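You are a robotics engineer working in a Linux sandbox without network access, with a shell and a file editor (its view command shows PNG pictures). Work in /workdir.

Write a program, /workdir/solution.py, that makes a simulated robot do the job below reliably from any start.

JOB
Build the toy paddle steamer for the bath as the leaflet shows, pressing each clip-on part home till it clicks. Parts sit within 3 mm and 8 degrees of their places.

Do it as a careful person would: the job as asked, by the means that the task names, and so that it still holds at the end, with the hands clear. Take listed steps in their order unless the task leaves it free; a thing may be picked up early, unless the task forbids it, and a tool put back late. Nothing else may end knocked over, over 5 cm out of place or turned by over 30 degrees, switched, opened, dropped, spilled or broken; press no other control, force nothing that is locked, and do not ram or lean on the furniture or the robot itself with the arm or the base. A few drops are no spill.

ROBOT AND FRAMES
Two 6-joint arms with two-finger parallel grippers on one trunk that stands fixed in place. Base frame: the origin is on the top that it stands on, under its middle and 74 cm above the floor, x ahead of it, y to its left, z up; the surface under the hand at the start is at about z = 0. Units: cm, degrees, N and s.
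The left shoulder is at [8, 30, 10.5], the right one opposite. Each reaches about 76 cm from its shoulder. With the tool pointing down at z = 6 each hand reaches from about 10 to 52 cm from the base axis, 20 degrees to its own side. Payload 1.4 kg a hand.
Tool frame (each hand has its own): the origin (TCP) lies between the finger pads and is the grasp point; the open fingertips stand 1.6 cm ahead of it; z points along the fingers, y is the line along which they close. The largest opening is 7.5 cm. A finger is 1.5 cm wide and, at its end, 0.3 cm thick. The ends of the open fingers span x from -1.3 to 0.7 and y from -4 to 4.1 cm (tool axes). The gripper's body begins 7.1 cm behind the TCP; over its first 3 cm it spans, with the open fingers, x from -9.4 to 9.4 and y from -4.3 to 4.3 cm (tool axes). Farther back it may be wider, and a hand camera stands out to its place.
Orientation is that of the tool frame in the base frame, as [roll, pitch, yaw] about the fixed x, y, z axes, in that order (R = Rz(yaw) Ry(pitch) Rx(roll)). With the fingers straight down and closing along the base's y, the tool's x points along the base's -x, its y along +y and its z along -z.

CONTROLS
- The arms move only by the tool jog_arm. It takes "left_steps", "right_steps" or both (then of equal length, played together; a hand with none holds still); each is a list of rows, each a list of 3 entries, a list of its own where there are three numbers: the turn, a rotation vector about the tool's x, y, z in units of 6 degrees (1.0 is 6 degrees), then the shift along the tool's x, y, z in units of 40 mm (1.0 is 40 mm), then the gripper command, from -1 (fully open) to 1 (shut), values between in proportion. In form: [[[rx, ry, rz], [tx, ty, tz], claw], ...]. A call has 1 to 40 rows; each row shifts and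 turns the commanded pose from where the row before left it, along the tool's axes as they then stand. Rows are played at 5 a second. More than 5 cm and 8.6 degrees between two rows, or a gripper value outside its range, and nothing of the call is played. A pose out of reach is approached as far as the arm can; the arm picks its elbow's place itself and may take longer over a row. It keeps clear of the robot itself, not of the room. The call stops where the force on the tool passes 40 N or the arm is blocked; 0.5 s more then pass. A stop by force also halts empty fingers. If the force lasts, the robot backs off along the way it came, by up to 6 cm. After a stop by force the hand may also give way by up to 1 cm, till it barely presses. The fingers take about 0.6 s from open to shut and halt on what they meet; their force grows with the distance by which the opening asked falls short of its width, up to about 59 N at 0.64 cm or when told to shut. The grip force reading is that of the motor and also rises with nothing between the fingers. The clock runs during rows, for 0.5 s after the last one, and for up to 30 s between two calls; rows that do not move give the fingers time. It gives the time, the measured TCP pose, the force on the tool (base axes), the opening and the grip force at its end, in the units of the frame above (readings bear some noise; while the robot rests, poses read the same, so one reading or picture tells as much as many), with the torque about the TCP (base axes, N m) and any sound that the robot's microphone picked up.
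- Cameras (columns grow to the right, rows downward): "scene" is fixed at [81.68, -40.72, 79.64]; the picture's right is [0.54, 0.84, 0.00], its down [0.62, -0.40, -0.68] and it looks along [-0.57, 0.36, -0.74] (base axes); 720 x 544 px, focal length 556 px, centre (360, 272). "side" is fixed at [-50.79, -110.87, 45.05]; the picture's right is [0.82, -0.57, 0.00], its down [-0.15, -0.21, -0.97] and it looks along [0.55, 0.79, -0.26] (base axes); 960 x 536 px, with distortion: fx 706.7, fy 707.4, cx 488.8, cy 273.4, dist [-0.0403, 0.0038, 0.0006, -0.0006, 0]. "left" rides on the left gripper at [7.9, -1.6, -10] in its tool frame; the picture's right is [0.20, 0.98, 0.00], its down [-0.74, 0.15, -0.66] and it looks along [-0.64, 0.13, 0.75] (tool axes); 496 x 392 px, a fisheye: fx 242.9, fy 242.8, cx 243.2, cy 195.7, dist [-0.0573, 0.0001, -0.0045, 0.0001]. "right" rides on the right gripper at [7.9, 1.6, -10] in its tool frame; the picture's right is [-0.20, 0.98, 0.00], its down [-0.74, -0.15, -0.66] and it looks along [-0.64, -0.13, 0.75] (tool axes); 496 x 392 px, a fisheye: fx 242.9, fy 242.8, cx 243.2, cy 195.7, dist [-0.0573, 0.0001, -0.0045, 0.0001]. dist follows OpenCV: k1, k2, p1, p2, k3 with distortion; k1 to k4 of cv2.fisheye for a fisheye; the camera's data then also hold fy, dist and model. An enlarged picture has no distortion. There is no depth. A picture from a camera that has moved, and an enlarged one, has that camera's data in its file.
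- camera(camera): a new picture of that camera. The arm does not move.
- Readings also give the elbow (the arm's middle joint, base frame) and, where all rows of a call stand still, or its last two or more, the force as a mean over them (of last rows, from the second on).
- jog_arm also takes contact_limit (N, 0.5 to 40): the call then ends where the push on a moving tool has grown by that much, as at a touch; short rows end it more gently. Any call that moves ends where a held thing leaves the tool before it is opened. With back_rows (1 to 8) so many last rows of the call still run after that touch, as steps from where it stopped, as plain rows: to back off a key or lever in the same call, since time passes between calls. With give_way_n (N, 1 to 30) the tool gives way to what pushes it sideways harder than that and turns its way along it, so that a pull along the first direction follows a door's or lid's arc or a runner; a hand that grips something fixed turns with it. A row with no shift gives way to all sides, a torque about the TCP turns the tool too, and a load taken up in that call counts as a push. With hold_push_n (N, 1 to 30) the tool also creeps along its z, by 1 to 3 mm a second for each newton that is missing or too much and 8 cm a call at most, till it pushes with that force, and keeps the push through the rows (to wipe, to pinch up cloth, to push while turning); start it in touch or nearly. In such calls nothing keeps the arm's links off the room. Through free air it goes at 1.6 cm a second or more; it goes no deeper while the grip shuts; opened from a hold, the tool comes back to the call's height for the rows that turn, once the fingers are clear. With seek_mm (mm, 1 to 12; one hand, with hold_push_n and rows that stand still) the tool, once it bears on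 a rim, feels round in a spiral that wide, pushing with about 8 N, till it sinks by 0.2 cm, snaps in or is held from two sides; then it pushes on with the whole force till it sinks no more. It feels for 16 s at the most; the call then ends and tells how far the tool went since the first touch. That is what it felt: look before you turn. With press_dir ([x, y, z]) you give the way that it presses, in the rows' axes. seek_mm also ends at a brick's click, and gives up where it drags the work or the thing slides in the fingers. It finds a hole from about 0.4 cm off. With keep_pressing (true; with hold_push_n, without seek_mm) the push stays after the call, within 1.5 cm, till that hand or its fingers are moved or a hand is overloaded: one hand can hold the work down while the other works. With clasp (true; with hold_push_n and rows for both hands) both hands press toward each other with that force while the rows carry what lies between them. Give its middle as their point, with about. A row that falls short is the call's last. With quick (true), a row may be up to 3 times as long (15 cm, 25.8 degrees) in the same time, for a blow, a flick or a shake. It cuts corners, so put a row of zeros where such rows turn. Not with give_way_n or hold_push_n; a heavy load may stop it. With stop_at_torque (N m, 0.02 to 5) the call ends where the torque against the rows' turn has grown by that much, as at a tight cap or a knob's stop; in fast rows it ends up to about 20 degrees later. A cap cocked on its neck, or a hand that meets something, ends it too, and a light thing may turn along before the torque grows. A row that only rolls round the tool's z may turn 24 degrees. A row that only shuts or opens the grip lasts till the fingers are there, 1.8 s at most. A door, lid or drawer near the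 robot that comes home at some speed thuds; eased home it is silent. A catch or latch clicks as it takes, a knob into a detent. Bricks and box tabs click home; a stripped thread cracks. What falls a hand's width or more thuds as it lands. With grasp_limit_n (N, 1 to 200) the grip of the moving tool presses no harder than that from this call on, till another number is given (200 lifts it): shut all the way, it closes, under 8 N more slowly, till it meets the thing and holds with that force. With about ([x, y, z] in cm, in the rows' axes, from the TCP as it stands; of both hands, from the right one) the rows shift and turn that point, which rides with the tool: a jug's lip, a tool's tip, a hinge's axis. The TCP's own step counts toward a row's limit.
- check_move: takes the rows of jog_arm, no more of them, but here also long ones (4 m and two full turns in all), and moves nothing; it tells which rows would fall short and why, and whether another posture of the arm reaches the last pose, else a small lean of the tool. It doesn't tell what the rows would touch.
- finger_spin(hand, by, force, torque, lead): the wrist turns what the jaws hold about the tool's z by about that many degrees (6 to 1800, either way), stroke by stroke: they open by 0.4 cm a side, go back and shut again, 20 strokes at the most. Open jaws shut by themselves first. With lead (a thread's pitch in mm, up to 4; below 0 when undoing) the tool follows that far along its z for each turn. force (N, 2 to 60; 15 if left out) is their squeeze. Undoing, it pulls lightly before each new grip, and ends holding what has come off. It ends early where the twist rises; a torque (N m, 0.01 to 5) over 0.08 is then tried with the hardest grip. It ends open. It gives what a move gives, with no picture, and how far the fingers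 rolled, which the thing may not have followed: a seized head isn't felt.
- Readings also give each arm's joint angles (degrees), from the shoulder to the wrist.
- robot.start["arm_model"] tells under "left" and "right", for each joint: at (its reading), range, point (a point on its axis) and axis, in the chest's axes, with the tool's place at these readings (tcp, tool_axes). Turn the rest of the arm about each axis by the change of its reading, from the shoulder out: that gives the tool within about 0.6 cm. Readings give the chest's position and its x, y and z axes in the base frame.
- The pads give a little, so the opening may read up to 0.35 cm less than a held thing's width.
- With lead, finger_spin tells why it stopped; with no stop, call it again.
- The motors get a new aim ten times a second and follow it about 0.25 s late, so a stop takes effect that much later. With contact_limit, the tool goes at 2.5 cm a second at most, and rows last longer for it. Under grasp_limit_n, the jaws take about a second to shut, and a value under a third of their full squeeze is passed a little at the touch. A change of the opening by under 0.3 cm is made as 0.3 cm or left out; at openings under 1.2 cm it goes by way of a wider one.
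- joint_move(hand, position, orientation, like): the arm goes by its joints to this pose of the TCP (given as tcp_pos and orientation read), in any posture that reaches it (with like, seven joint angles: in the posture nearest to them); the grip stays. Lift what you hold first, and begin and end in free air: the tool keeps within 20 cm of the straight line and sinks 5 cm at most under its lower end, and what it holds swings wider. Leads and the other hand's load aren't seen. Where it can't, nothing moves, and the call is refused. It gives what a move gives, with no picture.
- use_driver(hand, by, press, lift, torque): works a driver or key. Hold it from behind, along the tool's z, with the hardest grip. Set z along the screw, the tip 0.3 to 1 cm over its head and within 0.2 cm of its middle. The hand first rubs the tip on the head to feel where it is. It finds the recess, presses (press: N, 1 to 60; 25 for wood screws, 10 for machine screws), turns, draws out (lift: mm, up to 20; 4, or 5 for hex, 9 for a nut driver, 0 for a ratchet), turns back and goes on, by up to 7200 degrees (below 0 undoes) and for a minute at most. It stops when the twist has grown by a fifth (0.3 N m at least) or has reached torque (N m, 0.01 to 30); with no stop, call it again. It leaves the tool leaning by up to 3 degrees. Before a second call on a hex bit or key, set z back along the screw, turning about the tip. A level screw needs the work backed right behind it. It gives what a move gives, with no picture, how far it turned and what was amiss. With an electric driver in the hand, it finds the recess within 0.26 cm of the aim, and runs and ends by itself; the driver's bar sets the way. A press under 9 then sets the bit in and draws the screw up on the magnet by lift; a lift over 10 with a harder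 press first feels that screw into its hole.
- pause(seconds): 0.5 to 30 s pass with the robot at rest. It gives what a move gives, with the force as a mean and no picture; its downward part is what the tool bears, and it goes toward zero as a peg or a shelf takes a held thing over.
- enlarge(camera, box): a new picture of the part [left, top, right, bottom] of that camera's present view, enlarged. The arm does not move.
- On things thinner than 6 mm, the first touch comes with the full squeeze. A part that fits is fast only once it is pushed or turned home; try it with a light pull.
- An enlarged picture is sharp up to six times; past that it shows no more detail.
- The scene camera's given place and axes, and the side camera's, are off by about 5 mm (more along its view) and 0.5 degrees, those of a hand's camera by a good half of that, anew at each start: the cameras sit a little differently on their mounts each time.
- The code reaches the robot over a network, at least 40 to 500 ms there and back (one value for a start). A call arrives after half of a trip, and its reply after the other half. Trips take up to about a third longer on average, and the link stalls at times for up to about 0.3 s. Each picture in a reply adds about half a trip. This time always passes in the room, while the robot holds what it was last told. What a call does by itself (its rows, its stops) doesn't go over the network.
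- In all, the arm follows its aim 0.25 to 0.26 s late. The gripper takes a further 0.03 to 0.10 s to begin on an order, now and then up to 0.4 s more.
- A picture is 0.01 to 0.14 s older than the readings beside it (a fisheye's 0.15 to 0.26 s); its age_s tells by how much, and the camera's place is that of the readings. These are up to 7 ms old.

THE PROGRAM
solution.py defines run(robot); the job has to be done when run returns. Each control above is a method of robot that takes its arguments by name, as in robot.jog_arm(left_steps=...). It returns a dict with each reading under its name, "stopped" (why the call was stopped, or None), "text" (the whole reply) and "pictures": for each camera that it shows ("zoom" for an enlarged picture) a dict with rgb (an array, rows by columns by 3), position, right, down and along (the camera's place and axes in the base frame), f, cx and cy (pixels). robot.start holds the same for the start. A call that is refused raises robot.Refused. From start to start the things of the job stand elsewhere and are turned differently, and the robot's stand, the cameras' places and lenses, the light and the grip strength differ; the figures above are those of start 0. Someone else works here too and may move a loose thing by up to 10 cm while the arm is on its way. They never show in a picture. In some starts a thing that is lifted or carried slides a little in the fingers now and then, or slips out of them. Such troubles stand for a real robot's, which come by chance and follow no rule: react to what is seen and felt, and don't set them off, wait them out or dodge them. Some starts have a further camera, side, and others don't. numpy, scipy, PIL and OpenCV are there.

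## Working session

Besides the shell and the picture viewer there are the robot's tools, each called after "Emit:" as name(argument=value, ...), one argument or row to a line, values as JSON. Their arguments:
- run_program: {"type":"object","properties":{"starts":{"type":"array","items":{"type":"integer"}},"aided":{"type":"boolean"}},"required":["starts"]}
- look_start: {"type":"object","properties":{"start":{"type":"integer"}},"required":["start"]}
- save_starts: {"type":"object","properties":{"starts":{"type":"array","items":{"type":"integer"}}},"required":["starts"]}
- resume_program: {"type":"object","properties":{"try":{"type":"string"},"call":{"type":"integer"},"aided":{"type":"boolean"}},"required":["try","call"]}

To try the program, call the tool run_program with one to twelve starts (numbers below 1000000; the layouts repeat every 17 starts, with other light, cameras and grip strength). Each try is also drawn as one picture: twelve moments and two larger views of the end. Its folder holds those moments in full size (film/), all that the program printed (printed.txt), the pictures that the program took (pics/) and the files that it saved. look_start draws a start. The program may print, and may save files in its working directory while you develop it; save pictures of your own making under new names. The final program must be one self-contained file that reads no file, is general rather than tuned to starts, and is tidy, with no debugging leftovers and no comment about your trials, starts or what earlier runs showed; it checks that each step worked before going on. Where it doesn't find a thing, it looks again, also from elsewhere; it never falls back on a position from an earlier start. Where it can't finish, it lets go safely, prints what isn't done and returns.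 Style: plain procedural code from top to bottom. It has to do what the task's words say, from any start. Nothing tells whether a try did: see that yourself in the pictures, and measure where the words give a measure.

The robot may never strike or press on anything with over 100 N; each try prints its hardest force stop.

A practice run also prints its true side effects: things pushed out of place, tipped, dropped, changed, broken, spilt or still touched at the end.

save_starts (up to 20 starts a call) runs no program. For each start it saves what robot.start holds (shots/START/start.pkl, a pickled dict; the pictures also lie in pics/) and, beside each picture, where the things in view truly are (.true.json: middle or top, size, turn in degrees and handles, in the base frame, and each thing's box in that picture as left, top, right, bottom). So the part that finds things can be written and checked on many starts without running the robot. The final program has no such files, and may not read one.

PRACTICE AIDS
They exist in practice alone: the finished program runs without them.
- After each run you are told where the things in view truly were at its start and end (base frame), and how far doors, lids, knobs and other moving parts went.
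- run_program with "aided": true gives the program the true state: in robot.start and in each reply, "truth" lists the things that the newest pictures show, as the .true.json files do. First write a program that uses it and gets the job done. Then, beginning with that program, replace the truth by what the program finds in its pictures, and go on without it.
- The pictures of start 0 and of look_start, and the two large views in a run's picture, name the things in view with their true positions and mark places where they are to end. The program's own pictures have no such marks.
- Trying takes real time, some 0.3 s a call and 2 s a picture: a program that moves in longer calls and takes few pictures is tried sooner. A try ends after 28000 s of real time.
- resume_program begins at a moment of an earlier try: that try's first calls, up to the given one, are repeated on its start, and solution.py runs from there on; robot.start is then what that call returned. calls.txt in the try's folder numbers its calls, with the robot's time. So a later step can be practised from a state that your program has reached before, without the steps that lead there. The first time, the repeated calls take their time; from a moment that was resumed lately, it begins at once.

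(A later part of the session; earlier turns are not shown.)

```bash
cd /workdir && wc -l p/*.py && cat p/00_head.py p/25_parts.py
```

```text
   94 p/00_head.py
  108 p/10_mesh.py
  160 p/20_shapes.py
   29 p/25_parts.py
  202 p/30_fit.py
  200 p/35_search.py
  147 p/40_arm.py
  163 p/45_room.py
  152 p/50_look.py
  241 p/55_survey.py
  192 p/60_grasp.py
  217 p/65_hold.py
   37 p/80_job.py
   52 p/85_dev.py
   30 p/90_run.py
 2024 total
"""Builds the toy paddle steamer with two arms, guided by models of its parts that are fitted to camera pictures.

Lengths are in cm and angles in degrees. A pose is a 4x4 matrix. The boat's frame has x toward the bow and z up.
"""
import os
from functools import cache

for _name in ("OPENBLAS_NUM_THREADS", "OMP_NUM_THREADS"):
    os.environ.setdefault(_name, "1")

import cv2
import numpy as np
from scipy.spatial import ConvexHull
from scipy.spatial.transform import Rotation

cv2.setNumThreads(1)


# ---------------------------------------------------------------- poses

def rx(a):
    c, s = np.cos(np.radians(a)), np.sin(np.radians(a))
    return np.array([[1, 0, 0], [0, c, -s], [0, s, c]])


def ry(a):
    c, s = np.cos(np.radians(a)), np.sin(np.radians(a))
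    return np.array([[c, 0, s], [0, 1, 0], [-s, 0, c]])


def rz(a):
    c, s = np.cos(np.radians(a)), np.sin(np.radians(a))
    return np.array([[c, -s, 0], [s, c, 0], [0, 0, 1]])


def pose(R=None, p=(0, 0, 0)):
    T = np.eye(4)
    if R is not None:
        T[:3, :3] = R
    T[:3, 3] = p
    return T


def shift(x, y, z):
    return pose(None, (x, y, z))


def inv(T):
    return pose(T[:3, :3].T, -T[:3, :3].T @ T[:3, 3])


def apply(T, points):
    return np.asarray(points, float) @ T[:3, :3].T + T[:3, 3]


def rot(vector):
    return Rotation.from_rotvec(vector).as_matrix()


def rotvec(R):
    return Rotation.from_matrix(R).as_rotvec()


def angle(R):
    return np.degrees(np.arccos(np.clip((np.trace(R[:3, :3]) - 1) / 2, -1, 1)))


def norm(v):
    return np.linalg.norm(v, axis=-1)


def unit(v):
    return np.asarray(v, float) / np.maximum(norm(v), 1e-12)[..., None]


def turn_between(a, b):
    """The smallest rotation that takes direction a to direction b."""
    axis = np.cross(a, b)
    if norm(axis) < 1e-9:
        return np.eye(3) if np.dot(a, b) > 0 else rot(np.pi * unit(np.cross(a, [0.6, 0.7, 0.4])))
    return rot(unit(axis) * np.arctan2(norm(axis), np.dot(a, b)))


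def nudge(T, d, pivot):
    """T turned by the rotation vector d[:3] about the point pivot, and shifted by d[3:]."""
    R = rot(d[:3])
    return pose(R, pivot - R @ pivot + d[3:]) @ T


def difference(T, T0, local):
    """The turn and the shift of the body's point local that lead from T0 to T."""
    return np.r_[rotvec(T[:3, :3] @ T0[:3, :3].T), apply(T, local) - apply(T0, local)]


SHAPES = {name: mesh(solids) for name, solids in dict(
    hull=hull_shape(), deck=deck_shape(), motor=motor_shape(), ballast=ballast_shape(), shaft=shaft_shape(),
    mast=mast_shape(), lantern=lantern_shape(), barrel=barrel_shape(), knob=knob_shape(), cabin=cabin_shape(),
    guard=guard_shape(), wheelhouse=wheelhouse_shape(), funnel=funnel_shape(), ring=ring_shape(), roof=roof_shape(),
    basket=basket_shape(), flag=flag_shape(), board=board_shape()).items()}
FINGERS = {1: mesh(finger_shape()), -1: mesh(mirrored(*finger_shape())[3:])}
PALM = mesh([box(-9.6, 2.0, -4.4, 4.4, -9, -5.9, "hand")])
ROUND = ("mast", "lantern", "barrel", "funnel", "ring", "roof", "basket")
HERE = np.eye(4)
UP = np.array([0, 0, 1.0])
BOARD_TOP = 0.9

# The leaflet's steps in their order: the part, what takes it, its seat in the boat's frame,
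# and how far above the seat it comes free.
LEAFLET = [dict(zip(("kind", "onto", "seat", "entry"), step)) for step in (
    ("motor", "hull", (-6.9, 0, 0.4), 0.72), ("ballast", "hull", (3.5, 0, 0.4), 0.72),
    ("shaft", "hull", (-0.5, 0, 3.05), 1.1),
    ("deck", "hull", (0, 0, 3.96), 1.84),
    ("mast", "deck", (9.5, 0, 4.36), 1.19), ("lantern", "deck", (-10.9, 0, 4.36), 1.19),
    ("barrel", "deck", (6.98, 0, 4.36), 0.5), ("knob", "deck", (-6.9, 0, 4.6), 1.2),
    ("cabin", "deck", (0.4, 0, 4.36), 1.16),
    ("guard", "deck", (-0.5, 5.5, 4.36), 0.69), ("guard", "deck", (-0.5, -5.5, 4.36), 0.69),
    ("wheelhouse", "cabin", (3.5, 0, 7.34), 0.7),
    ("funnel", "cabin", (0.1, 0, 7.34), 1.02), ("funnel", "cabin", (-2.9, 0, 7.34), 1.02),
    ("ring", "guard", (-0.5, 5.5, 6.44), 0.9), ("ring", "guard", (-0.5, -5.5, 6.44), 0.9),
    ("roof", "wheelhouse", (3.5, 0, 9.72), 0.61),
    ("basket", "mast", (9.5, 0, 9.86), 3.69), ("flag", "mast", (9.5, 0, 12.35), 1.2))]
```

```bash
cd /workdir && cat p/40_arm.py p/45_room.py
```

```text
# ---------------------------------------------------------------- the arms

# A posture holds the angles of the base, shoulder and elbow and of the wrist's pitch, sway and roll.
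SIDE = dict(left=1, right=-1)
LOWEST = np.array([-140, -80, -70, -87, -87, -117])
HIGHEST = np.array([140, 115, 82, 87, 87, 117])
LINKS = np.array([(0, 0, 0), (2, 0, 0), (0, 0, 26.4), (24.5, 0, 6), (7.4, 0, 0), (0, 0, 0)])
AXES = (2, 1, 1, 1, 2, 0)
TOOL = pose(ry(90), (16.63, 0, -4.4))
WIDEST = 7.5

# The errors of an arm's readings: joint offsets, the shoulder's pose, a part that passes as the arm moves on,
# and the pose of the camera's mount about the fingertips. Turns are in radians.
OFFSETS, FOOT, PASSING, MOUNT = (slice(k, k + 6) for k in range(0, 24, 6))
DOUBT = np.r_[[0.04] * 6, [0.01] * 3, 2.5, 2.5, 0.2, [0.0025] * 3, [0.06] * 3, [0.006] * 3, [0.05] * 3]


def chain(q):
    """The frames of the six joints and of the tool, seen from the shoulder, for one posture or many."""
    q, T, frames = np.radians(q), HERE, []
    for j, axis in enumerate(AXES):
        a, b = (axis + 1) % 3, (axis + 2) % 3
        M = np.zeros(q.shape[:-1] + (4, 4)) + pose(None, LINKS[j])
        M[..., a, a] = M[..., b, b] = np.cos(q[..., j])
        M[..., b, a] = np.sin(q[..., j])
        M[..., a, b] = -M[..., b, a]
        T = T @ M
        frames.append(T)
    return np.stack(frames + [T @ TOOL], -3)


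def solve(T):
    """The postures that put the tool at the poses T, seen from the shoulder; they pass a limit where none does."""
    R = T[..., :3, :3] @ TOOL[:3, :3].T
    x, y, z = np.moveaxis(T[..., :3, 3] - R @ TOOL[:3, 3], -1, 0)
    base = np.arctan2(y, x)
    c, s = np.cos(base)[..., None], np.sin(base)[..., None]
    ahead, aside = c * R[..., 0, :] + s * R[..., 1, :], c * R[..., 1, :] - s * R[..., 0, :]
    pitch = np.arctan2(-R[..., 2, 0], ahead[..., 0])
    u, v = np.hypot(x, y) - LINKS[1, 0] - LINKS[4, 0] * np.cos(pitch), z + LINKS[4, 0] * np.sin(pitch)
    upper, lower, far = norm(LINKS[2]), norm(LINKS[3]), np.hypot(u, v)
    shoulder = np.arctan2(u, v) - np.arccos(np.clip((upper ** 2 + far ** 2 - lower ** 2) / (2 * upper * far), -1, 1))
    forearm = (np.arctan2(upper * np.cos(shoulder) - v, u - upper * np.sin(shoulder))
               + np.arctan2(LINKS[3, 2], LINKS[3, 0]))
    return np.degrees(np.stack([base, shoulder, forearm - shoulder, pitch - forearm,
                                np.arcsin(np.clip(aside[..., 0], -1, 1)),
                                np.arctan2(-aside[..., 2], aside[..., 1])], -1))


def own_side(arm, q):
    """A posture of the left arm, mirrored if the arm is the right one."""
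    return q * np.array([SIDE[arm["hand"]], 1, 1, 1, SIDE[arm["hand"]], SIDE[arm["hand"]]], float)


def leeway(q):
    """How far the postures lie inside the joints' limits."""
    return np.minimum(q - LOWEST, HIGHEST - q).min(-1)


def slip(d):
    return pose(rot(d[:3]), d[3:])


def tool_reading(hand, reply):
    R = Rotation.from_euler("xyz", reply[hand + "_orientation"], degrees=True).as_matrix()
    return pose(R, reply[hand + "_tcp_pos"])


def make_arm(robot, hand):
    lens = robot.start["pictures"][hand]
    arm = dict(robot=robot, hand=hand, shoulder=shift(6, 30 * SIDE[hand], 10.5), errors=np.zeros(24),
               doubt=np.diag(DOUBT ** 2), lens=lens, held=None, located=False, opening=WIDEST,
               camera=inv(tool_reading(hand, robot.start)) @ given_camera(lens))
    read(arm, robot.start)
    arm["aim"] = arm["q"]
    return arm


def read(arm, reply):
    """Takes in the readings of a reply."""
    hand = arm["hand"]
    q = solve(inv(arm["shoulder"]) @ tool_reading(hand, reply))
    keep = np.ones(24)
    keep[PASSING] = np.exp(-norm(q - arm.get("q", q)) / 40)
    arm["errors"] = arm["errors"] * keep
    arm["doubt"] = arm["doubt"] * np.outer(keep, keep) + np.diag((1 - keep ** 2) * DOUBT ** 2)
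    arm.update(q=q, gap=reply[hand + "_finger_gap"], force=np.array(reply[hand + "_wrist_force"]), reply=reply)


def frames_of(arm, q=None, errors=None):
    """Where the joints and the tool truly are, at the present posture or at others."""
    errors = arm["errors"] if errors is None else errors
    frames = arm["shoulder"] @ slip(errors[FOOT]) @ chain((arm["q"] if q is None else q) + np.degrees(errors[OFFSETS]))
    frames[..., 6, :, :] = frames[..., 6, :, :] @ slip(errors[PASSING])
    return frames


def tool(arm, q=None):
    return frames_of(arm, q)[..., 6, :, :]


def mount(arm, errors=None):
    """The camera's pose in the tool's frame."""
    return slip((arm["errors"] if errors is None else errors)[MOUNT]) @ arm["camera"]


def posture(arm, T):
    """The joint readings at which the tool truly is at the poses T."""
    errors = arm["errors"]
    return (solve(inv(arm["shoulder"] @ slip(errors[FOOT])) @ T @ inv(slip(errors[PASSING])))
            - np.degrees(errors[OFFSETS]))


def jacobian(arm, point, q=None):
    """How a point that rides with the tool moves, in cm for each radian of each joint."""
    frames = frames_of(arm, q)[..., :6, :, :]
    axes = np.stack([frames[..., j, :3, axis] for j, axis in enumerate(AXES)], -2)
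    return np.swapaxes(np.cross(axes, point[..., None, :] - frames[..., :3, 3]), -1, -2)


def between(a, b, cm, degrees):
    """Postures from just after a up to b, so close that the tool shifts and turns by no more than this."""
    T = chain(np.linspace(a, b, 9))[:, 6]
    turn = np.degrees(norm(rotvec(np.swapaxes(T[:-1, :3, :3], 1, 2) @ T[1:, :3, :3])))
    count = int(np.ceil(8.2 * max(norm(np.diff(T[:, :3, 3], axis=0)).max() / cm, turn.max() / degrees, 0.01)))
    return np.linspace(a, b, count + 1)[1:]


def jog(arm, postures, opening=None, cm=4.0, degrees=8.0, rest=1, **options):
    """Leads the arm's command through the postures, then holds it for rest rows. Tells whether it got there."""
    arm["opening"] = arm["opening"] if opening is None else float(np.clip(opening, 0, WIDEST))
    path = [arm["aim"]]
    for q in postures:
        path.extend(between(path[-1], np.clip(q, LOWEST - 1, HIGHEST + 1), cm, degrees))
    path += [path[-1]] * rest
    T, claw = chain(np.array(path))[:, 6], 1 - 2 * arm["opening"] / WIDEST
    steps = [inv(a) @ b for a, b in zip(T, T[1:])]
    rows = [[(np.degrees(rotvec(D[:3, :3])) / 6).tolist(), (D[:3, 3] / 4).tolist(), claw] for D in steps]
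    for k in range(0, len(rows), 40):
        read(arm, arm["robot"].jog_arm(**{arm["hand"] + "_steps": rows[k:k + 40]}, **options))
        if arm["reply"]["stopped"]:
            arm["aim"] = arm["q"]
            return False
    arm["aim"] = path[-1]
    return True


# ---------------------------------------------------------------- keeping clear of things

CELL = 0.2
RINGS = np.array([0, 1, 2, 3, 5, 7, 10, 14, 19, 25, 32])
CORNER, CELLS = np.array([-30.0, -85.0]), (525, 850)


@cache
def skin(kind):
    """Points close together all over a shape."""
    shape, chance = SHAPES[kind], np.random.default_rng(0)
    faces = np.repeat(shape["F"], np.ceil(shape["area"] / 0.007).astype(int), 0)
    points = (shape["V"][faces] * chance.dirichlet([1, 1, 1], len(faces))[:, :, None]).sum(1)
    return chance.permutation(np.vstack([points, shape["V"]]))


def cells(corner, shape, points):
    ij = np.clip(((points[..., :2] - corner) / CELL).astype(int), 0, np.array(shape[:2]) - 1)
    return ij[..., 0], ij[..., 1]


def pile(corner, heights, points):
    np.maximum.at(heights, cells(corner, heights.shape, points), points[:, 2].astype(np.float32))


def make_field(corner, heights):
    """For each cell of a height map, the greatest heights within rings of growing size."""
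    layers = [heights]
    for k in range(1, RINGS[-1] + 1):
        heights = cv2.dilate(heights, cv2.getStructuringElement(cv2.MORPH_CROSS if k % 2 else cv2.MORPH_RECT, (3, 3)))
        if k in RINGS:
            layers.append(heights)
    return dict(corner=corner, layers=np.stack(layers, -1))


def clearance(field, centres, radii):
    """The least gap between each set of balls and the things of the field."""
    above = centres[..., 2:].astype(np.float32) - field["layers"][cells(field["corner"], field["layers"].shape, centres)]
    across = (np.r_[0, RINGS[:-1] + 0.5] * CELL).astype(np.float32)
    distance = np.sqrt((np.maximum(above, 0) ** 2 + across ** 2).min(-1)) + np.minimum(above[..., 0], 0)
    return (np.minimum(distance, RINGS[-1] * CELL) - radii).min(-1)


def fixed_heights(world):
    """The height map of the table with the board, the leaflet's stand and the robot's own feet."""
    boat, xy = world["boat"], CORNER + CELL * (np.moveaxis(np.indices(CELLS), 0, -1) + 0.5)
    x, y = np.moveaxis((xy - boat[:2, 3]) @ boat[:2, :2], -1, 0)
    low, high = SHAPES["board"]["V"].min(0), SHAPES["board"]["V"].max(0)
    heights = np.where((x > low[0]) & (x < high[0]) & (y > low[1]) & (y < high[1]), BOARD_TOP, 0).astype(np.float32)
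    pile(CORNER, heights, apply(boat, skin("board")))
    leaflet = (np.abs(x) < 24) & (y > 9.5)
    heights[leaflet] = np.minimum(1.7 * (y[leaflet] - 9), 34)
    left, right = (frames_of(arm)[0, :2, 3] for arm in world["arms"].values())
    across = unit(left - right)
    xy = (xy - (left + right) / 2) @ np.array([(across[1], -across[0]), across]).T + (6, 0)
    for side in SIDE.values():
        heights[(np.abs(xy - (6, 30 * side)) < (4.2, 10.2)).all(-1)] = 2
        heights[norm(xy - (6, 30 * side)) < 5] = 15
    heights[norm(xy) < 5.6] = 12
    heights[(np.abs(xy + (10, 0)) < (13, 3)).all(-1)] = 99
    return heights


def room(world, without=None, step=None):
    """The field of all that stands on the table, but for one part; with a step, as it will be when that is due."""
    heights = world["ground"].copy()
    earlier = LEAFLET[:LEAFLET.index(step)] if step else []
    for kind, T in ([(s["kind"], seat_of(world, s)) for s in earlier]
                    + [(part["kind"], part["T"]) for part in world["parts"] if part is not without]):
        if T is not None:
            pile(CORNER, heights, apply(T, skin(kind)))
    return make_field(CORNER, heights)


def own_field(kind, T, floor):
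    """The field of one part alone, on a floor of this height."""
    reach = SHAPES[kind]["radius"] + 7
    corner = apply(T, SHAPES[kind]["middle"])[:2] - reach
    heights = np.full((int(2 * reach / CELL),) * 2, floor, np.float32)
    pile(corner, heights, apply(T, skin(kind)))
    return make_field(corner, heights)


def hand_balls():
    """Balls that fill the hand, fingertips first: x, y, z, radius and the share of the opening that they move by."""
    balls = []
    for below in (0.12, 0.45, 0.85, 1.35, 2.0, 2.8, 3.7, 4.8, 6.0, 7.2):
        z = FINGER[0, 0] - below
        back, front, inner, outer = (np.interp(-z, -FINGER[:, 0], column) for column in FINGER[:, 1:].T)
        r = (outer - inner) / 2
        for x in np.linspace(back + r, front - r, int(np.clip((front - back) / (4 * r) + 1.5, 4, 5))):
            balls += [(x, side * (inner + r), z, r, side / 2) for side in (1, -1)]
    balls += [(-8.9, side * 1.3, -6.6, 1.2, side / 2) for side in (1, -1)]
    balls += [(x, y, -7.7, 1.8, 0) for x in (-8.3, -5.5, -2.7, 0.1) for y in (-3, -1, 1, 3)]
    balls += [(-4.4, 0, z, 3.6, 0) for z in (-11, -14.5)]
    balls += [(x, y, z, r, 0) for x, z, r in ((8.8, -11.2, 2.1), (5.5, -12.5, 1.2), (2, -12.5, 1.2)) for y in (-1.5, 1.5)]
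    return np.array(balls)


HAND = hand_balls()


def hand_clearance(field, T, opening, balls=HAND):
    """The clearance of the hand at each of the poses T."""
    local = balls[:, :3] + np.multiply.outer(np.multiply.outer(opening, balls[:, 4]), [0, 1, 0])
    return clearance(field, local @ np.swapaxes(T[:, :3, :3], 1, 2) + T[:, None, :3, 3], balls[:, 3])


def arm_clearance(field, frames):
    """The clearance of the forearm and wrist from the field, and of the hand from its own upper arm."""
    shoulder, elbow, wrist, hand = (frames[:, j, None, :3, 3] for j in (1, 2, 3, 4))
    balls = np.concatenate([elbow + np.linspace(0, 1, 5)[:, None] * (wrist - elbow), hand], 1)
    T = frames[:, 6]
    ends = np.array([(9, 0, -11), (0, 0, 0), (-8, 0, -7)]) @ np.swapaxes(T[:, :3, :3], 1, 2) + T[:, None, :3, 3]
    share = np.clip(((ends - shoulder) * (elbow - shoulder)).sum(-1, keepdims=True) / norm(LINKS[2]) ** 2, 0, 1)
    return np.minimum(clearance(field, balls, 4.8), norm(ends - shoulder - share * (elbow - shoulder)).min(1) - 7)


def clearance_at(arm, field, q, opening):
    """The clearance of the arm and of what it holds, at each of the postures q."""
    frames = frames_of(arm, q)
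    T = frames[:, 6]
    gap = np.minimum(hand_clearance(field, T, opening), arm_clearance(field, frames))
    if arm["held"]:
        kind = arm["held"]["kind"]
        points = apply(arm["held"]["grip"], skin(kind)[:int(80 * SHAPES[kind]["radius"])])
        gap = np.minimum(gap, clearance(field, points @ np.swapaxes(T[:, :3, :3], 1, 2) + T[:, None, :3, 3], 0.1))
    return gap


def raised(arm, q, height):
    """A posture near q with the tool higher by about this much; the tool leans outward where it has to."""
    for lean in (0, 1, 2, 3):
        T = shift(0, 0, height) @ tool(arm, q)
        T[:3, :3] = rot(-np.radians(lean * height) * frames_of(arm, q)[1, :3, 1]) @ T[:3, :3]
        if leeway(posture(arm, T)) > 0:
            return posture(arm, T)
    return q - [0, 1.3 * height, 0, 0, 0, 0]


def travel(world, arm, goal, opening=None):
    """Takes the arm to a posture by the lowest of some ways that keeps clear of everything."""
    field, start = room(world, arm["held"]), arm["aim"]
    width = arm["gap"] if arm["held"] else max(arm["gap"], opening or 0)
    ends = chain(np.array([start, goal]))[:, 6, :3, 3]
    room_at_ends = clearance_at(arm, field, np.array([start, goal]), width)
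    margin = 1.2 if arm["located"] else 1.6
    ways = [[goal]] + [[raised(arm, start, a), raised(arm, goal, b), goal] for a, b in
                       ((2, 2), (5, 2), (2, 5), (5, 5), (10, 5), (5, 10), (10, 10), (16, 16))]
    ways += [[raised(arm, start, h), np.r_[start[0], -15, 15, 45, 0, start[5]], np.r_[goal[0], -15, 15, 45, 0, goal[5]],
              raised(arm, goal, h), goal] for h in (5, 12)]
    tried = []
    for way in ways:
        q = np.vstack([between(a, b, 0.8, 3) for a, b in zip([start] + way, way)])
        away = norm(chain(q)[:, 6, None, :3, 3] - ends)
        needed = np.minimum(margin, (room_at_ends - 0.3 + 0.25 * away).min(1))
        tried.append(((clearance_at(arm, field, q, width) - needed).min(), way))
        if tried[-1][0] >= 0:
            break
    note("travel", arm["hand"], goal, len(tried), "short %.2f" % max(t[0] for t in tried))  #DEV
    return jog(arm, max(tried, key=lambda t: t[0])[1], opening)
```

```bash
cd /workdir && cat p/50_look.py p/55_survey.py
```

```text
# ---------------------------------------------------------------- looking, and learning where the hands truly are

def jaws(arm):
    """The shapes and poses of the two fingers, the palm and what the hand holds."""
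    T = tool(arm)
    held = [(SHAPES[arm["held"]["kind"]], T @ arm["held"]["grip"])] if arm["held"] else []
    return [(finger, T @ shift(0, side * arm["gap"] / 2, 0)) for side, finger in FINGERS.items()] + [(PALM, T)] + held


def bodies(world, without=None):
    """The shapes and poses of the parts whose places are known."""
    return [(SHAPES[part["kind"]], part["T"]) for part in world["parts"] if part["T"] is not None and part is not without]


def camera(arm):
    return tool(arm) @ mount(arm)


def hand_view(arm, point, radius):
    """An enlarged picture of the hand's camera that shows radius cm round the point."""
    lens, X = arm["lens"], apply(inv(camera(arm)), point)
    size, off = np.array(lens["rgb"].shape[1::-1]), np.arctan2(norm(X[:2]), X[2])
    half = np.clip(lens["f"] * np.arctan(radius / norm(X)), 41, size.min() / 2 - 10)
    middle = [lens["cx"], lens["cy"]] + lens["f"] * off * (1 + lens["dist"][0] * off ** 2) * unit(X[:2])
    middle = np.clip(middle, half + 1, size - half - 1)
    reply = arm["robot"].enlarge(camera=arm["hand"], box=[int(v) for v in np.r_[middle - half, middle + half]])
    return make_view(reply["pictures"]["zoom"], camera(arm))


def find_mount(arm):
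    """Finds the camera's place on the hand from the outlines of the open fingers. Tells whether they showed well."""
    view, T = hand_view(arm, apply(tool(arm), [-1, 0, -1]), 8), tool(arm)
    pieces, palm = [(finger, inv(T) @ M) for finger, M in jaws(arm)[:2]], jaws(arm)[2:]
    best = max((fit([view], pieces, T @ shift(*start), spread(0.001, 0.4), reach, palm, np.zeros(3), T, rounds=4)
                for start in ((0, 0, 0), (0.25, 0, -0.3), (-0.25, 0, 0.3)) for reach in (0.4, 0.15)),
               key=lambda result: result["support"])
    note("mount", arm["hand"], best["support"], (inv(T) @ best["T"])[:3, 3])  #DEV
    show("mount", view, [(f, best["T"] @ M) for f, M in pieces])  #DEV
    if best["support"] > 0.45:
        arm["errors"][MOUNT][3:] -= (inv(T) @ best["T"])[:3, 3]
    return best["support"] > 0.45


def camera_shift(arm, errors, reference, local):
    """How the camera that these errors give lies off a reference pose, and how that changes with each error."""
    def off(e):
        return difference(frames_of(arm, errors=e)[6] @ mount(arm, e), reference, local)

    here = off(errors)
    return here, np.array([off(errors + 1e-5 * step) - here for step in np.eye(24)]).T / 1e-5


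def locate(world, arm, view, landmarks, point, start=HERE):
    """Corrects the arm's errors and the view's pose by fitting landmarks near the point. Tells whether they fitted."""
    before, local = arm["errors"], apply(inv(view["T"]), point)
    floor = np.linalg.inv(spread(0.04, 0.015))
    H = camera_shift(arm, before, view["T"], local)[1]
    expected = H @ arm["doubt"] @ H.T + floor
    prior, reach = np.linalg.inv(expected), min(2 * np.sqrt(np.trace(expected[3:, 3:])), 1.2)
    others = jaws(arm) + [body for body in bodies(world) if not any(body[1] is T for _, T in landmarks)]
    result = dict(support=-1)
    for wide in (reach, 0.5 * reach, 2 * reach):
        if result["support"] < 0.68:
            T = fit([view], landmarks, start, prior, wide, others, point, HERE, 400, 2 + (wide > 0.4))["T"]
            result = max(result, fit([view], landmarks, T, prior, 0.1, others, point, HERE, 700, 1),
                         key=lambda r: r["support"])
    d = difference(result["T"], HERE, point)
    note("locate", arm["hand"], "reach %.2f support %.2f n %d" % (reach, result["support"], result["points"]),  #DEV
         np.degrees(d[:3]), d[3:], "chi %.1f" % (d @ prior @ d))  #DEV
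    show("locate", view, [(s, result["T"] @ T) for s, T in landmarks], others)  #DEV
    if result["support"] < 0.55 or result["points"] < 60 or d @ prior @ d > 80:
        return False
    view["T"] = inv(result["T"]) @ view["T"]
    for _ in range(3):
        off, H = camera_shift(arm, arm["errors"], view["T"], local)
        expected = H @ arm["doubt"] @ H.T + floor
        gain = arm["doubt"] @ H.T @ np.linalg.inv(expected)
        arm["errors"] = before + gain @ (H @ (arm["errors"] - before) - off)
    learnt = expected - np.linalg.inv(np.linalg.inv(expected) + result["data"])
    arm["doubt"] = arm["doubt"] - gain @ learnt @ gain.T
    return True


def at_height(view, uv, z):
    """The points at this height that the pixels show."""
    ray = rays(view, uv) @ view["T"][:3, :3].T
    return view["T"][:3, 3] + ray * (z - view["T"][2, 3]) / np.minimum(ray[..., 2:], -1e-3)


def gaze(arm, point, distance, lean, sway=0, roll=0, aside=0):
    """The posture at which the camera looks at the point from this far, or by some degrees past the fingers."""
    outward = np.degrees(np.arctan2(*(point - arm["shoulder"][:3, 3])[1::-1]))
    R = rz(outward) @ ry(90 - lean) @ rz(sway) @ rx(roll) @ TOOL[:3, :3]
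    return posture(arm, pose(R, point - R @ apply(mount(arm), rx(aside) @ [0, 0, distance])))


def all_pixels(view):
    return np.moveaxis(np.indices(view["size"][::-1])[::-1], 0, -1)


def shown(view, kind, T, others):
    """The share of a part that is in the picture and not hidden by the others."""
    X = apply(inv(view["T"]) @ T, skin(kind)[:100])
    return (in_picture(view, pixels(view, X)) & (cast(view, others, pixels(view, X))[0] > X[:, 2])).mean()


def spot_hull(arm):
    """Looks for the hull from where the hand is. Gives the view and the hull's pose in it, if it is found."""
    view = hand_view(arm, apply(camera(arm), [0, 0, 30]), 40)
    X = at_height(view, all_pixels(view), 3)
    blue = likeness(view["image"], "blue") * (np.abs(X[..., :2] - (40, 0)) < (22, 45)).all(-1)
    point = X[np.unravel_index(cv2.GaussianBlur(blue, (0, 0), 20).argmax(), blue.shape)]
    view = hand_view(arm, point, 22)
    result = search(view, "hull", point, 9, lambda R: R[:, 2, 2] > 0.94, jaws(arm), depth=4)
    note("hull", result["score"], result["support"])  #DEV
    show("hull", view, [(SHAPES["hull"], result["T"])], jaws(arm))  #DEV
    return view, result["T"] if result["support"] > 0.62 and shown(view, "hull", result["T"], jaws(arm)) > 0.75 else None


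def landmarks_of(world):
    """The board and the boat as far as it is built."""
    return [(SHAPES[p["kind"]], p["T"]) for p in world["parts"] if p["seated"]] + [(SHAPES["board"], world["boat"])]


def calibrate(world, arm):
    """Finds the hull, and learns the arm's errors by looking at it in several postures. Tells whether that worked."""
    mounted, first = False, not world["parts"]
    for base, pitch, roll in ((35, 65, 0), (50, 65, 0), (22, 70, 0), (35, 75, 35), (45, 55, -30), (60, 75, 0), (10, 75, 0)):
        jog(arm, [own_side(arm, [-base, -20, 5, pitch, 0, roll])], WIDEST)
        mounted = mounted or find_mount(arm)
        view, T = spot_hull(arm)
        if T is not None:
            if first:
                world["boat"] = pose(turn_between(T[:3, 2], UP) @ T[:3, :3], np.r_[T[:2, 3], BOARD_TOP])
                world["parts"] = [dict(kind="hull", T=world["boat"].copy(), seated=True)]
                world["ground"] = fixed_heights(world)
            if locate(world, arm, view, landmarks_of(world), world["boat"][:3, 3], T @ inv(world["boat"])):
                break
    else:
        return False
    middle, good = apply(world["boat"], [0, 0, 2]), 0
    for distance, lean, sway, roll in ((29, 18, 0, 0), (28, 18, 20, 60), (28, 20, -20, -60), (26, 30, 0, 0),
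                                       (26, 20, -20, 25), (26, 20, 20, -25)):
        q = gaze(arm, middle, distance, lean, sway, roll)
        if leeway(q) > 0 and good < 4:
            travel(world, arm, q)
            good += locate(world, arm, hand_view(arm, middle, 18), landmarks_of(world), middle)
            arm["located"] = good >= 2
    note("errors", np.degrees(arm["errors"][:9]), arm["errors"][9:12], np.degrees(arm["errors"][18:21]), arm["errors"][21:])  #DEV
    return arm["located"]


# ---------------------------------------------------------------- finding the loose parts

# The colour by which each part is noticed, and the least area of it in cm2; large parts come first.
MARKS = dict(deck=("tan", 40), shaft=("red", 6), cabin=("white", 12), guard=("yellow", 3), motor=("green", 3),
             funnel=("red", 2), roof=("red", 3), wheelhouse=("teal", 2.5), ring=("orange", 1.2), knob=("yellow", 1),
             flag=("purple", 0.8), barrel=("brown", 0.8), lantern=("black", 1), basket=("black", 1.5),
             mast=("white", 1.5), ballast=("steel", 2))
CHART_SCALE = 5
CHART = np.moveaxis(np.mgrid[-54:54:1 / CHART_SCALE, -41:19:1 / CHART_SCALE, 0.6:1][..., 0], 0, -1)
FAINT, GOOD, SURE = 0.33, 0.5, 0.6


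def likely(kind, thorough=False):
    """A test of which turns a resting part may have."""
    def test(R):
        up = R[:, 2]
        if kind == "shaft":
            return np.abs(up[:, 1]) < 0.4
        if thorough or kind in ROUND:
            return np.ones(len(R), bool)
        lying = dict(guard=[1], knob=[1], flag=[1], wheelhouse=[0, 1], ballast=[0]).get(kind, [])
        return (up[:, 2] > 0.85) | (np.abs(up[:, lying]) > 0.85).any(1)
    return test


@cache
def sides(kind):
    """The planes of a part's convex hull, and their distances from its middle."""
    planes = ConvexHull(SHAPES[kind]["V"]).equations
    return planes[:, :3], -planes[:, 3] - planes[:, :3] @ SHAPES[kind]["middle"]


def middle_of(kind, T):
    return apply(T, SHAPES[kind]["middle"])


def rested(world, view, kind, free, others):
    """The fit of a part that rests on the table or board, flat or leaning, if the picture allows it; else nothing."""
    middle, (normals, distances) = middle_of(kind, free["T"]), sides(kind)
    sight = unit(middle - view["T"][:3, 3])
    normals = normals @ free["T"][:3, :3].T
    flat = turn_between(normals[np.argmin(distances + 99 * (normals[:, 2] > -0.98))], -UP)
    ground = cv2.erode(world["ground"], np.ones((3, 3), np.uint8))
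    for R, tilt in [(flat, 0.1)] * int(angle(flat) < 12) + [(np.eye(3), 3)]:
        T = nudge(free["T"], np.r_[rotvec(R), 0, 0, 0], middle)
        for _ in range(3):
            points = apply(T, np.vstack([SHAPES[kind]["V"], skin(kind)[:1500]]))
            gap = (points[:, 2] - ground[cells(CORNER, CELLS, points)]).min()
            T = shift(*np.clip(gap / -min(sight[2], -0.3), -1.5, 1.5) * sight) @ T
        if abs(gap) < 0.1:
            result = fit([view], [(SHAPES[kind], HERE)], T, spread((tilt, tilt, 8), (0.3, 0.3, 0.004)), 0.2, others)
            note("   rested", kind, tilt, "%.2f free %.2f" % (result["support"], free["support"]), "depth %.2f%%" % (100 * (middle_of(kind, result["T"]) - middle) @ sight / norm(middle - view["T"][:3, 3])))  #DEV
            if result["support"] > free["support"] - 0.1:
                return result
    return None


def outline(view, shape, T):
    """The convex outline of a body in the picture."""
    X = apply(inv(view["T"]) @ T, shape["V"])
    return cv2.convexHull(np.clip(pixels(view, X), -3000, 3000).astype(np.int32)) if X[:, 2].max() > 1 else None


def chart(world, arm, view):
    """The view laid flat on the table, and which of its pixels differ from the top and belong to nothing known."""
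    free, places = np.ones(view["size"][::-1], np.uint8), apply(world["boat"], CHART)
    for shape, T in bodies(world) + jaws(arm):
        corners = outline(view, shape, T)
        if corners is not None:
            cv2.fillConvexPoly(free, corners, 0)
    board = edge_points(view, [(SHAPES["board"], world["boat"])], (), 3000)["uv"].astype(int)
    rim = np.zeros_like(free)
    rim[board[:, 1], board[:, 0]] = 1
    free = cv2.erode(free, np.ones((5, 5), np.uint8)) * (1 - cv2.dilate(rim, np.ones((3, 3), np.uint8)))
    uv = project(view, places)
    inside = in_picture(view, uv) & (norm(places - view["T"][:3, 3]) < 2.3 * view["T"][2, 3])
    low = cv2.dilate(world["ground"], np.ones((7, 7), np.uint8))[cells(CORNER, CELLS, places)] < 1.9
    flat = sample(view["image"], uv)
    top = cv2.medianBlur(np.clip(flat * (0.5, 1, 1) + (0, 128, 128), 0, 255).astype(np.uint8), 61)
    top = (top.astype(np.float32) - np.float32([0, 128, 128])) * np.float32([2, 1, 1])
    apart = rise(norm(flat - top) / (top[..., 0] + 30), 0.16, 0.04)
    return flat, apart, (sample(free, uv) > 0) & inside & low


def identify(world, arm, kinds, point, reach, thorough=False):
    """Takes a closer look at a point. Gives the score, kind and pose of the part that fits best there."""
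    view = hand_view(arm, point, max(SHAPES[kind]["radius"] for kind in kinds) * 1.15 + reach + 0.5)
    others, found = jaws(arm) + bodies(world), [(0, kinds[0], None)]
    for kind in kinds:
        result = search(view, kind, point, reach + 0.35 * SHAPES[kind]["radius"], likely(kind, thorough), others, 1.5)
        if result["points"] > 50 and result["score"] > 0.3:
            resting = rested(world, view, kind, result, others)
            score = result["score"] * (resting["support"] / result["support"] if resting else 0.8)
            T = (resting or result)["T"]
            found.append((score * min(shown(view, kind, T, others) / 0.7, 1), kind, T))
    score, kind, T = max(found, key=lambda f: f[0])  #DEV
    note("identify", point, [(k, "%.2f" % s) for s, k, _ in found[1:]])  #DEV
    if score > FAINT: show("%s_%.2f" % (kind, score), view, [(SHAPES[kind], T)], others)  #DEV
    return max(found, key=lambda f: f[0])


def missing(world, kind=None):
    return [part for part in world["parts"]
            if part["T"] is None and "grip" not in part and kind in (None, part["kind"])]


def blurred(image, cm):
    small = cv2.resize(image.astype(np.float32), None, fx=0.5, fy=0.5, interpolation=cv2.INTER_AREA)
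    return cv2.resize(cv2.GaussianBlur(small, (0, 0), cm * CHART_SCALE / 2), image.shape[::-1])


def scan(world, arm, thorough=False):
    """Looks for the missing parts in all that the hand's camera sees from where it is. Doubtful finds become leads."""
    view, places = hand_view(arm, apply(camera(arm), [0, -4, 30]), 60), apply(world["boat"], CHART)
    locate(world, arm, view, landmarks_of(world), at_height(view, view["size"] * (0.5, 0.3), 1))
    tried = {colour: np.zeros(CHART.shape[:2], bool) for colour, _ in MARKS.values()}
    flat, apart, free = chart(world, arm, view)
    for kind, (colour, least) in MARKS.items():
        radius = SHAPES[kind]["radius"]
        for _ in range(3):
            wanted = {part["kind"] for part in missing(world) if thorough or part["kind"] != "mast"}
            if kind not in wanted:
                break
            like = likeness(flat, colour)
            share = blurred(like * (free & ~tried[colour]) * (1 if kind == "deck" else apart), 0.55 * radius)
            if colour in HUES and kind != "deck":
                share -= np.maximum(blurred(like * free, 1.5 * radius) - 0.15, 0)
            point = places[np.unravel_index(share.argmax(), share.shape)]
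            if share.max() * 2 * np.pi * (0.55 * radius) ** 2 < 0.6 * least:
                break
            kinds = sorted(k for k in wanted if MARKS[k][0] == colour and SHAPES[k]["radius"] <= radius + 0.7)
            points = [point] + [at_height(view, project(view, point), BOARD_TOP + radius)] * (kind == "mast")
            note("candidate", kind, "share %.2f" % share.max())  #DEV
            score, found, T = max((identify(world, arm, kinds, p, 0.8 + 0.15 * radius, thorough) for p in points),
                                  key=lambda f: f[0])
            if score > SURE:
                missing(world, found)[0]["T"] = T
                flat, apart, free = chart(world, arm, view)
            else:
                tried[colour] |= norm(places - point) < min(radius, 2.0)
                if score > FAINT:
                    world["leads"].append((score, found, middle_of(found, T)))


# Postures of the left arm for looking over the table; the right arm's are their mirror images.
LOOKOUTS = np.array([(-45, 8, -8, 80, 0, 0), (-5, 8, -8, 80, 0, 0), (25, -5, 5, 82, 0, 0), (-15, -25, 25, 84, 0, 0),
                     (-65, -25, 25, 84, 0, 0)])
MORE_LOOKOUTS = np.array([(-30, 15, -10, 70, 0, 70), (0, 15, -10, 70, 0, 70), (10, 15, -10, 70, 0, -70),
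                          (-25, 15, -10, 70, 0, -70), (-55, 0, 5, 75, 0, -70), (-85, -15, 20, 84, 0, 0),
                          (40, -25, 25, 84, 0, 0)])
PARK = np.array([80, -25, 30, 65, 0, 0])


def make_way(world, arm):
    """Parks the other arm."""
    for other in world["arms"].values():
        if other is not arm and np.abs(other["aim"] - own_side(other, PARK)).max() > 5:
            travel(world, other, own_side(other, PARK))


def survey(world, arm, lookouts, thorough=False):
    """Looks for the missing parts from one lookout after another."""
    for q in lookouts:
        if missing(world):
            make_way(world, arm)
            travel(world, arm, own_side(arm, q), 0)
            scan(world, arm, thorough)


def view_from_above(world, point, size, choice=0):
    """Takes a hand to where its camera has a clear view of a thing of this size at the point. Gives that arm.

    Each higher choice is a view from another side.
    """
    field, options = room(world), []
    for arm in world["arms"].values():
        turns = [(lean, sway, roll) for lean in (5, 15, 30, 45) for sway in (-25, 0, 25) for roll in range(-100, 101, 50)]
        q = np.array([gaze(arm, point, far + size, *turn, 20) for turn in turns for far in (20, 25, 30)])
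        q = q[(leeway(q) > 3) & (tool(arm, q)[:, 2, 3] > 13)]
        for posture_, gap in zip(q, clearance_at(arm, field, q, 0) if len(q) else ()):
            eye = (tool(arm, posture_) @ mount(arm))[:3, 3]
            line = point + np.linspace(size + 0.5, 14, 15)[:, None] * unit(eye - point)
            if gap > 1.5:
                price = (0.1 * norm(eye - point) + 3 * abs(unit(eye - point)[2] - 0.8)
                         + 2 * max(1.5 - clearance(field, line, 0), 0))
                options.append([price, unit(eye - point), arm, posture_])
        options.append([20 + norm(point - arm["shoulder"][:3, 3]), UP, arm, own_side(arm, LOOKOUTS[2 * (point[1] * SIDE[arm["hand"]] > 30)])])
    for _ in range(choice):
        taken = min(options, key=lambda option: option[0])[1]
        for option in options:
            option[0] += 3 * np.exp(-(norm(option[1] - taken) / 0.5) ** 2)
    _, _, arm, q = min(options, key=lambda option: option[0])
    make_way(world, arm)
    travel(world, arm, q, 0)
    locate(world, arm, hand_view(arm, point, 40), landmarks_of(world), point)
    return arm


def follow_leads(world):
    """Takes a close look at each doubtful find, the likeliest first."""
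    leads, world["leads"], seen = sorted(world["leads"], key=lambda lead: -lead[0]), [], []
    for score, kind, point in leads:
        known = [middle_of(part["kind"], part["T"]) for part in world["parts"] if part["T"] is not None]
        near = [p for k, p in seen if k == kind]
        if missing(world, kind) and len(near) < 4 and norm(np.array(known + near) - point).min() > 1.5:
            note("lead", kind, score, point)  #DEV
            seen.append((kind, point))
            kinds = sorted({part["kind"] for part in missing(world) if MARKS[part["kind"]][0] == MARKS[kind][0]
                            and abs(SHAPES[part["kind"]]["radius"] - SHAPES[kind]["radius"]) < 1.5})
            for choice in range(2):
                arm = view_from_above(world, point, SHAPES[kind]["radius"], choice)
                score, found, T = identify(world, arm, kinds, point, 1.2, True)
                if score > GOOD + 0.05 * (choice == 0):
                    missing(world, found)[0]["T"] = T
                if not FAINT < score <= GOOD + 0.05:
                    break


def set_up(robot, world):
    """Learns where the hands, the boat and the parts are. Tells whether the hands and the boat are known."""
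    world.update(robot=robot, arms={hand: make_arm(robot, hand) for hand in SIDE}, parts=[], boat=None, leads=[])
    left, right = world["arms"].values()
    jog(right, [np.array([0, 0, 5, 70, 0, 0]), own_side(right, PARK)])
    jog(left, [np.array([0, 0, 5, 70, 0, 0])])
    if not calibrate(world, left):
        return False
    world["parts"] += [dict(kind=step["kind"], T=None, seated=False, failed=0) for step in LEAFLET]
    survey(world, left, LOOKOUTS)
    make_way(world, right)
    if not calibrate(world, right):
        return False
    world["ground"] = fixed_heights(world)
    world["leads"].append((SURE, "mast", apply(world["boat"], MAST_PEG + SHAPES["mast"]["middle"])))
    survey(world, right, LOOKOUTS)
    follow_leads(world)
    for arm in (right, left):
        survey(world, arm, MORE_LOOKOUTS, True)
        follow_leads(world)
    return True
```

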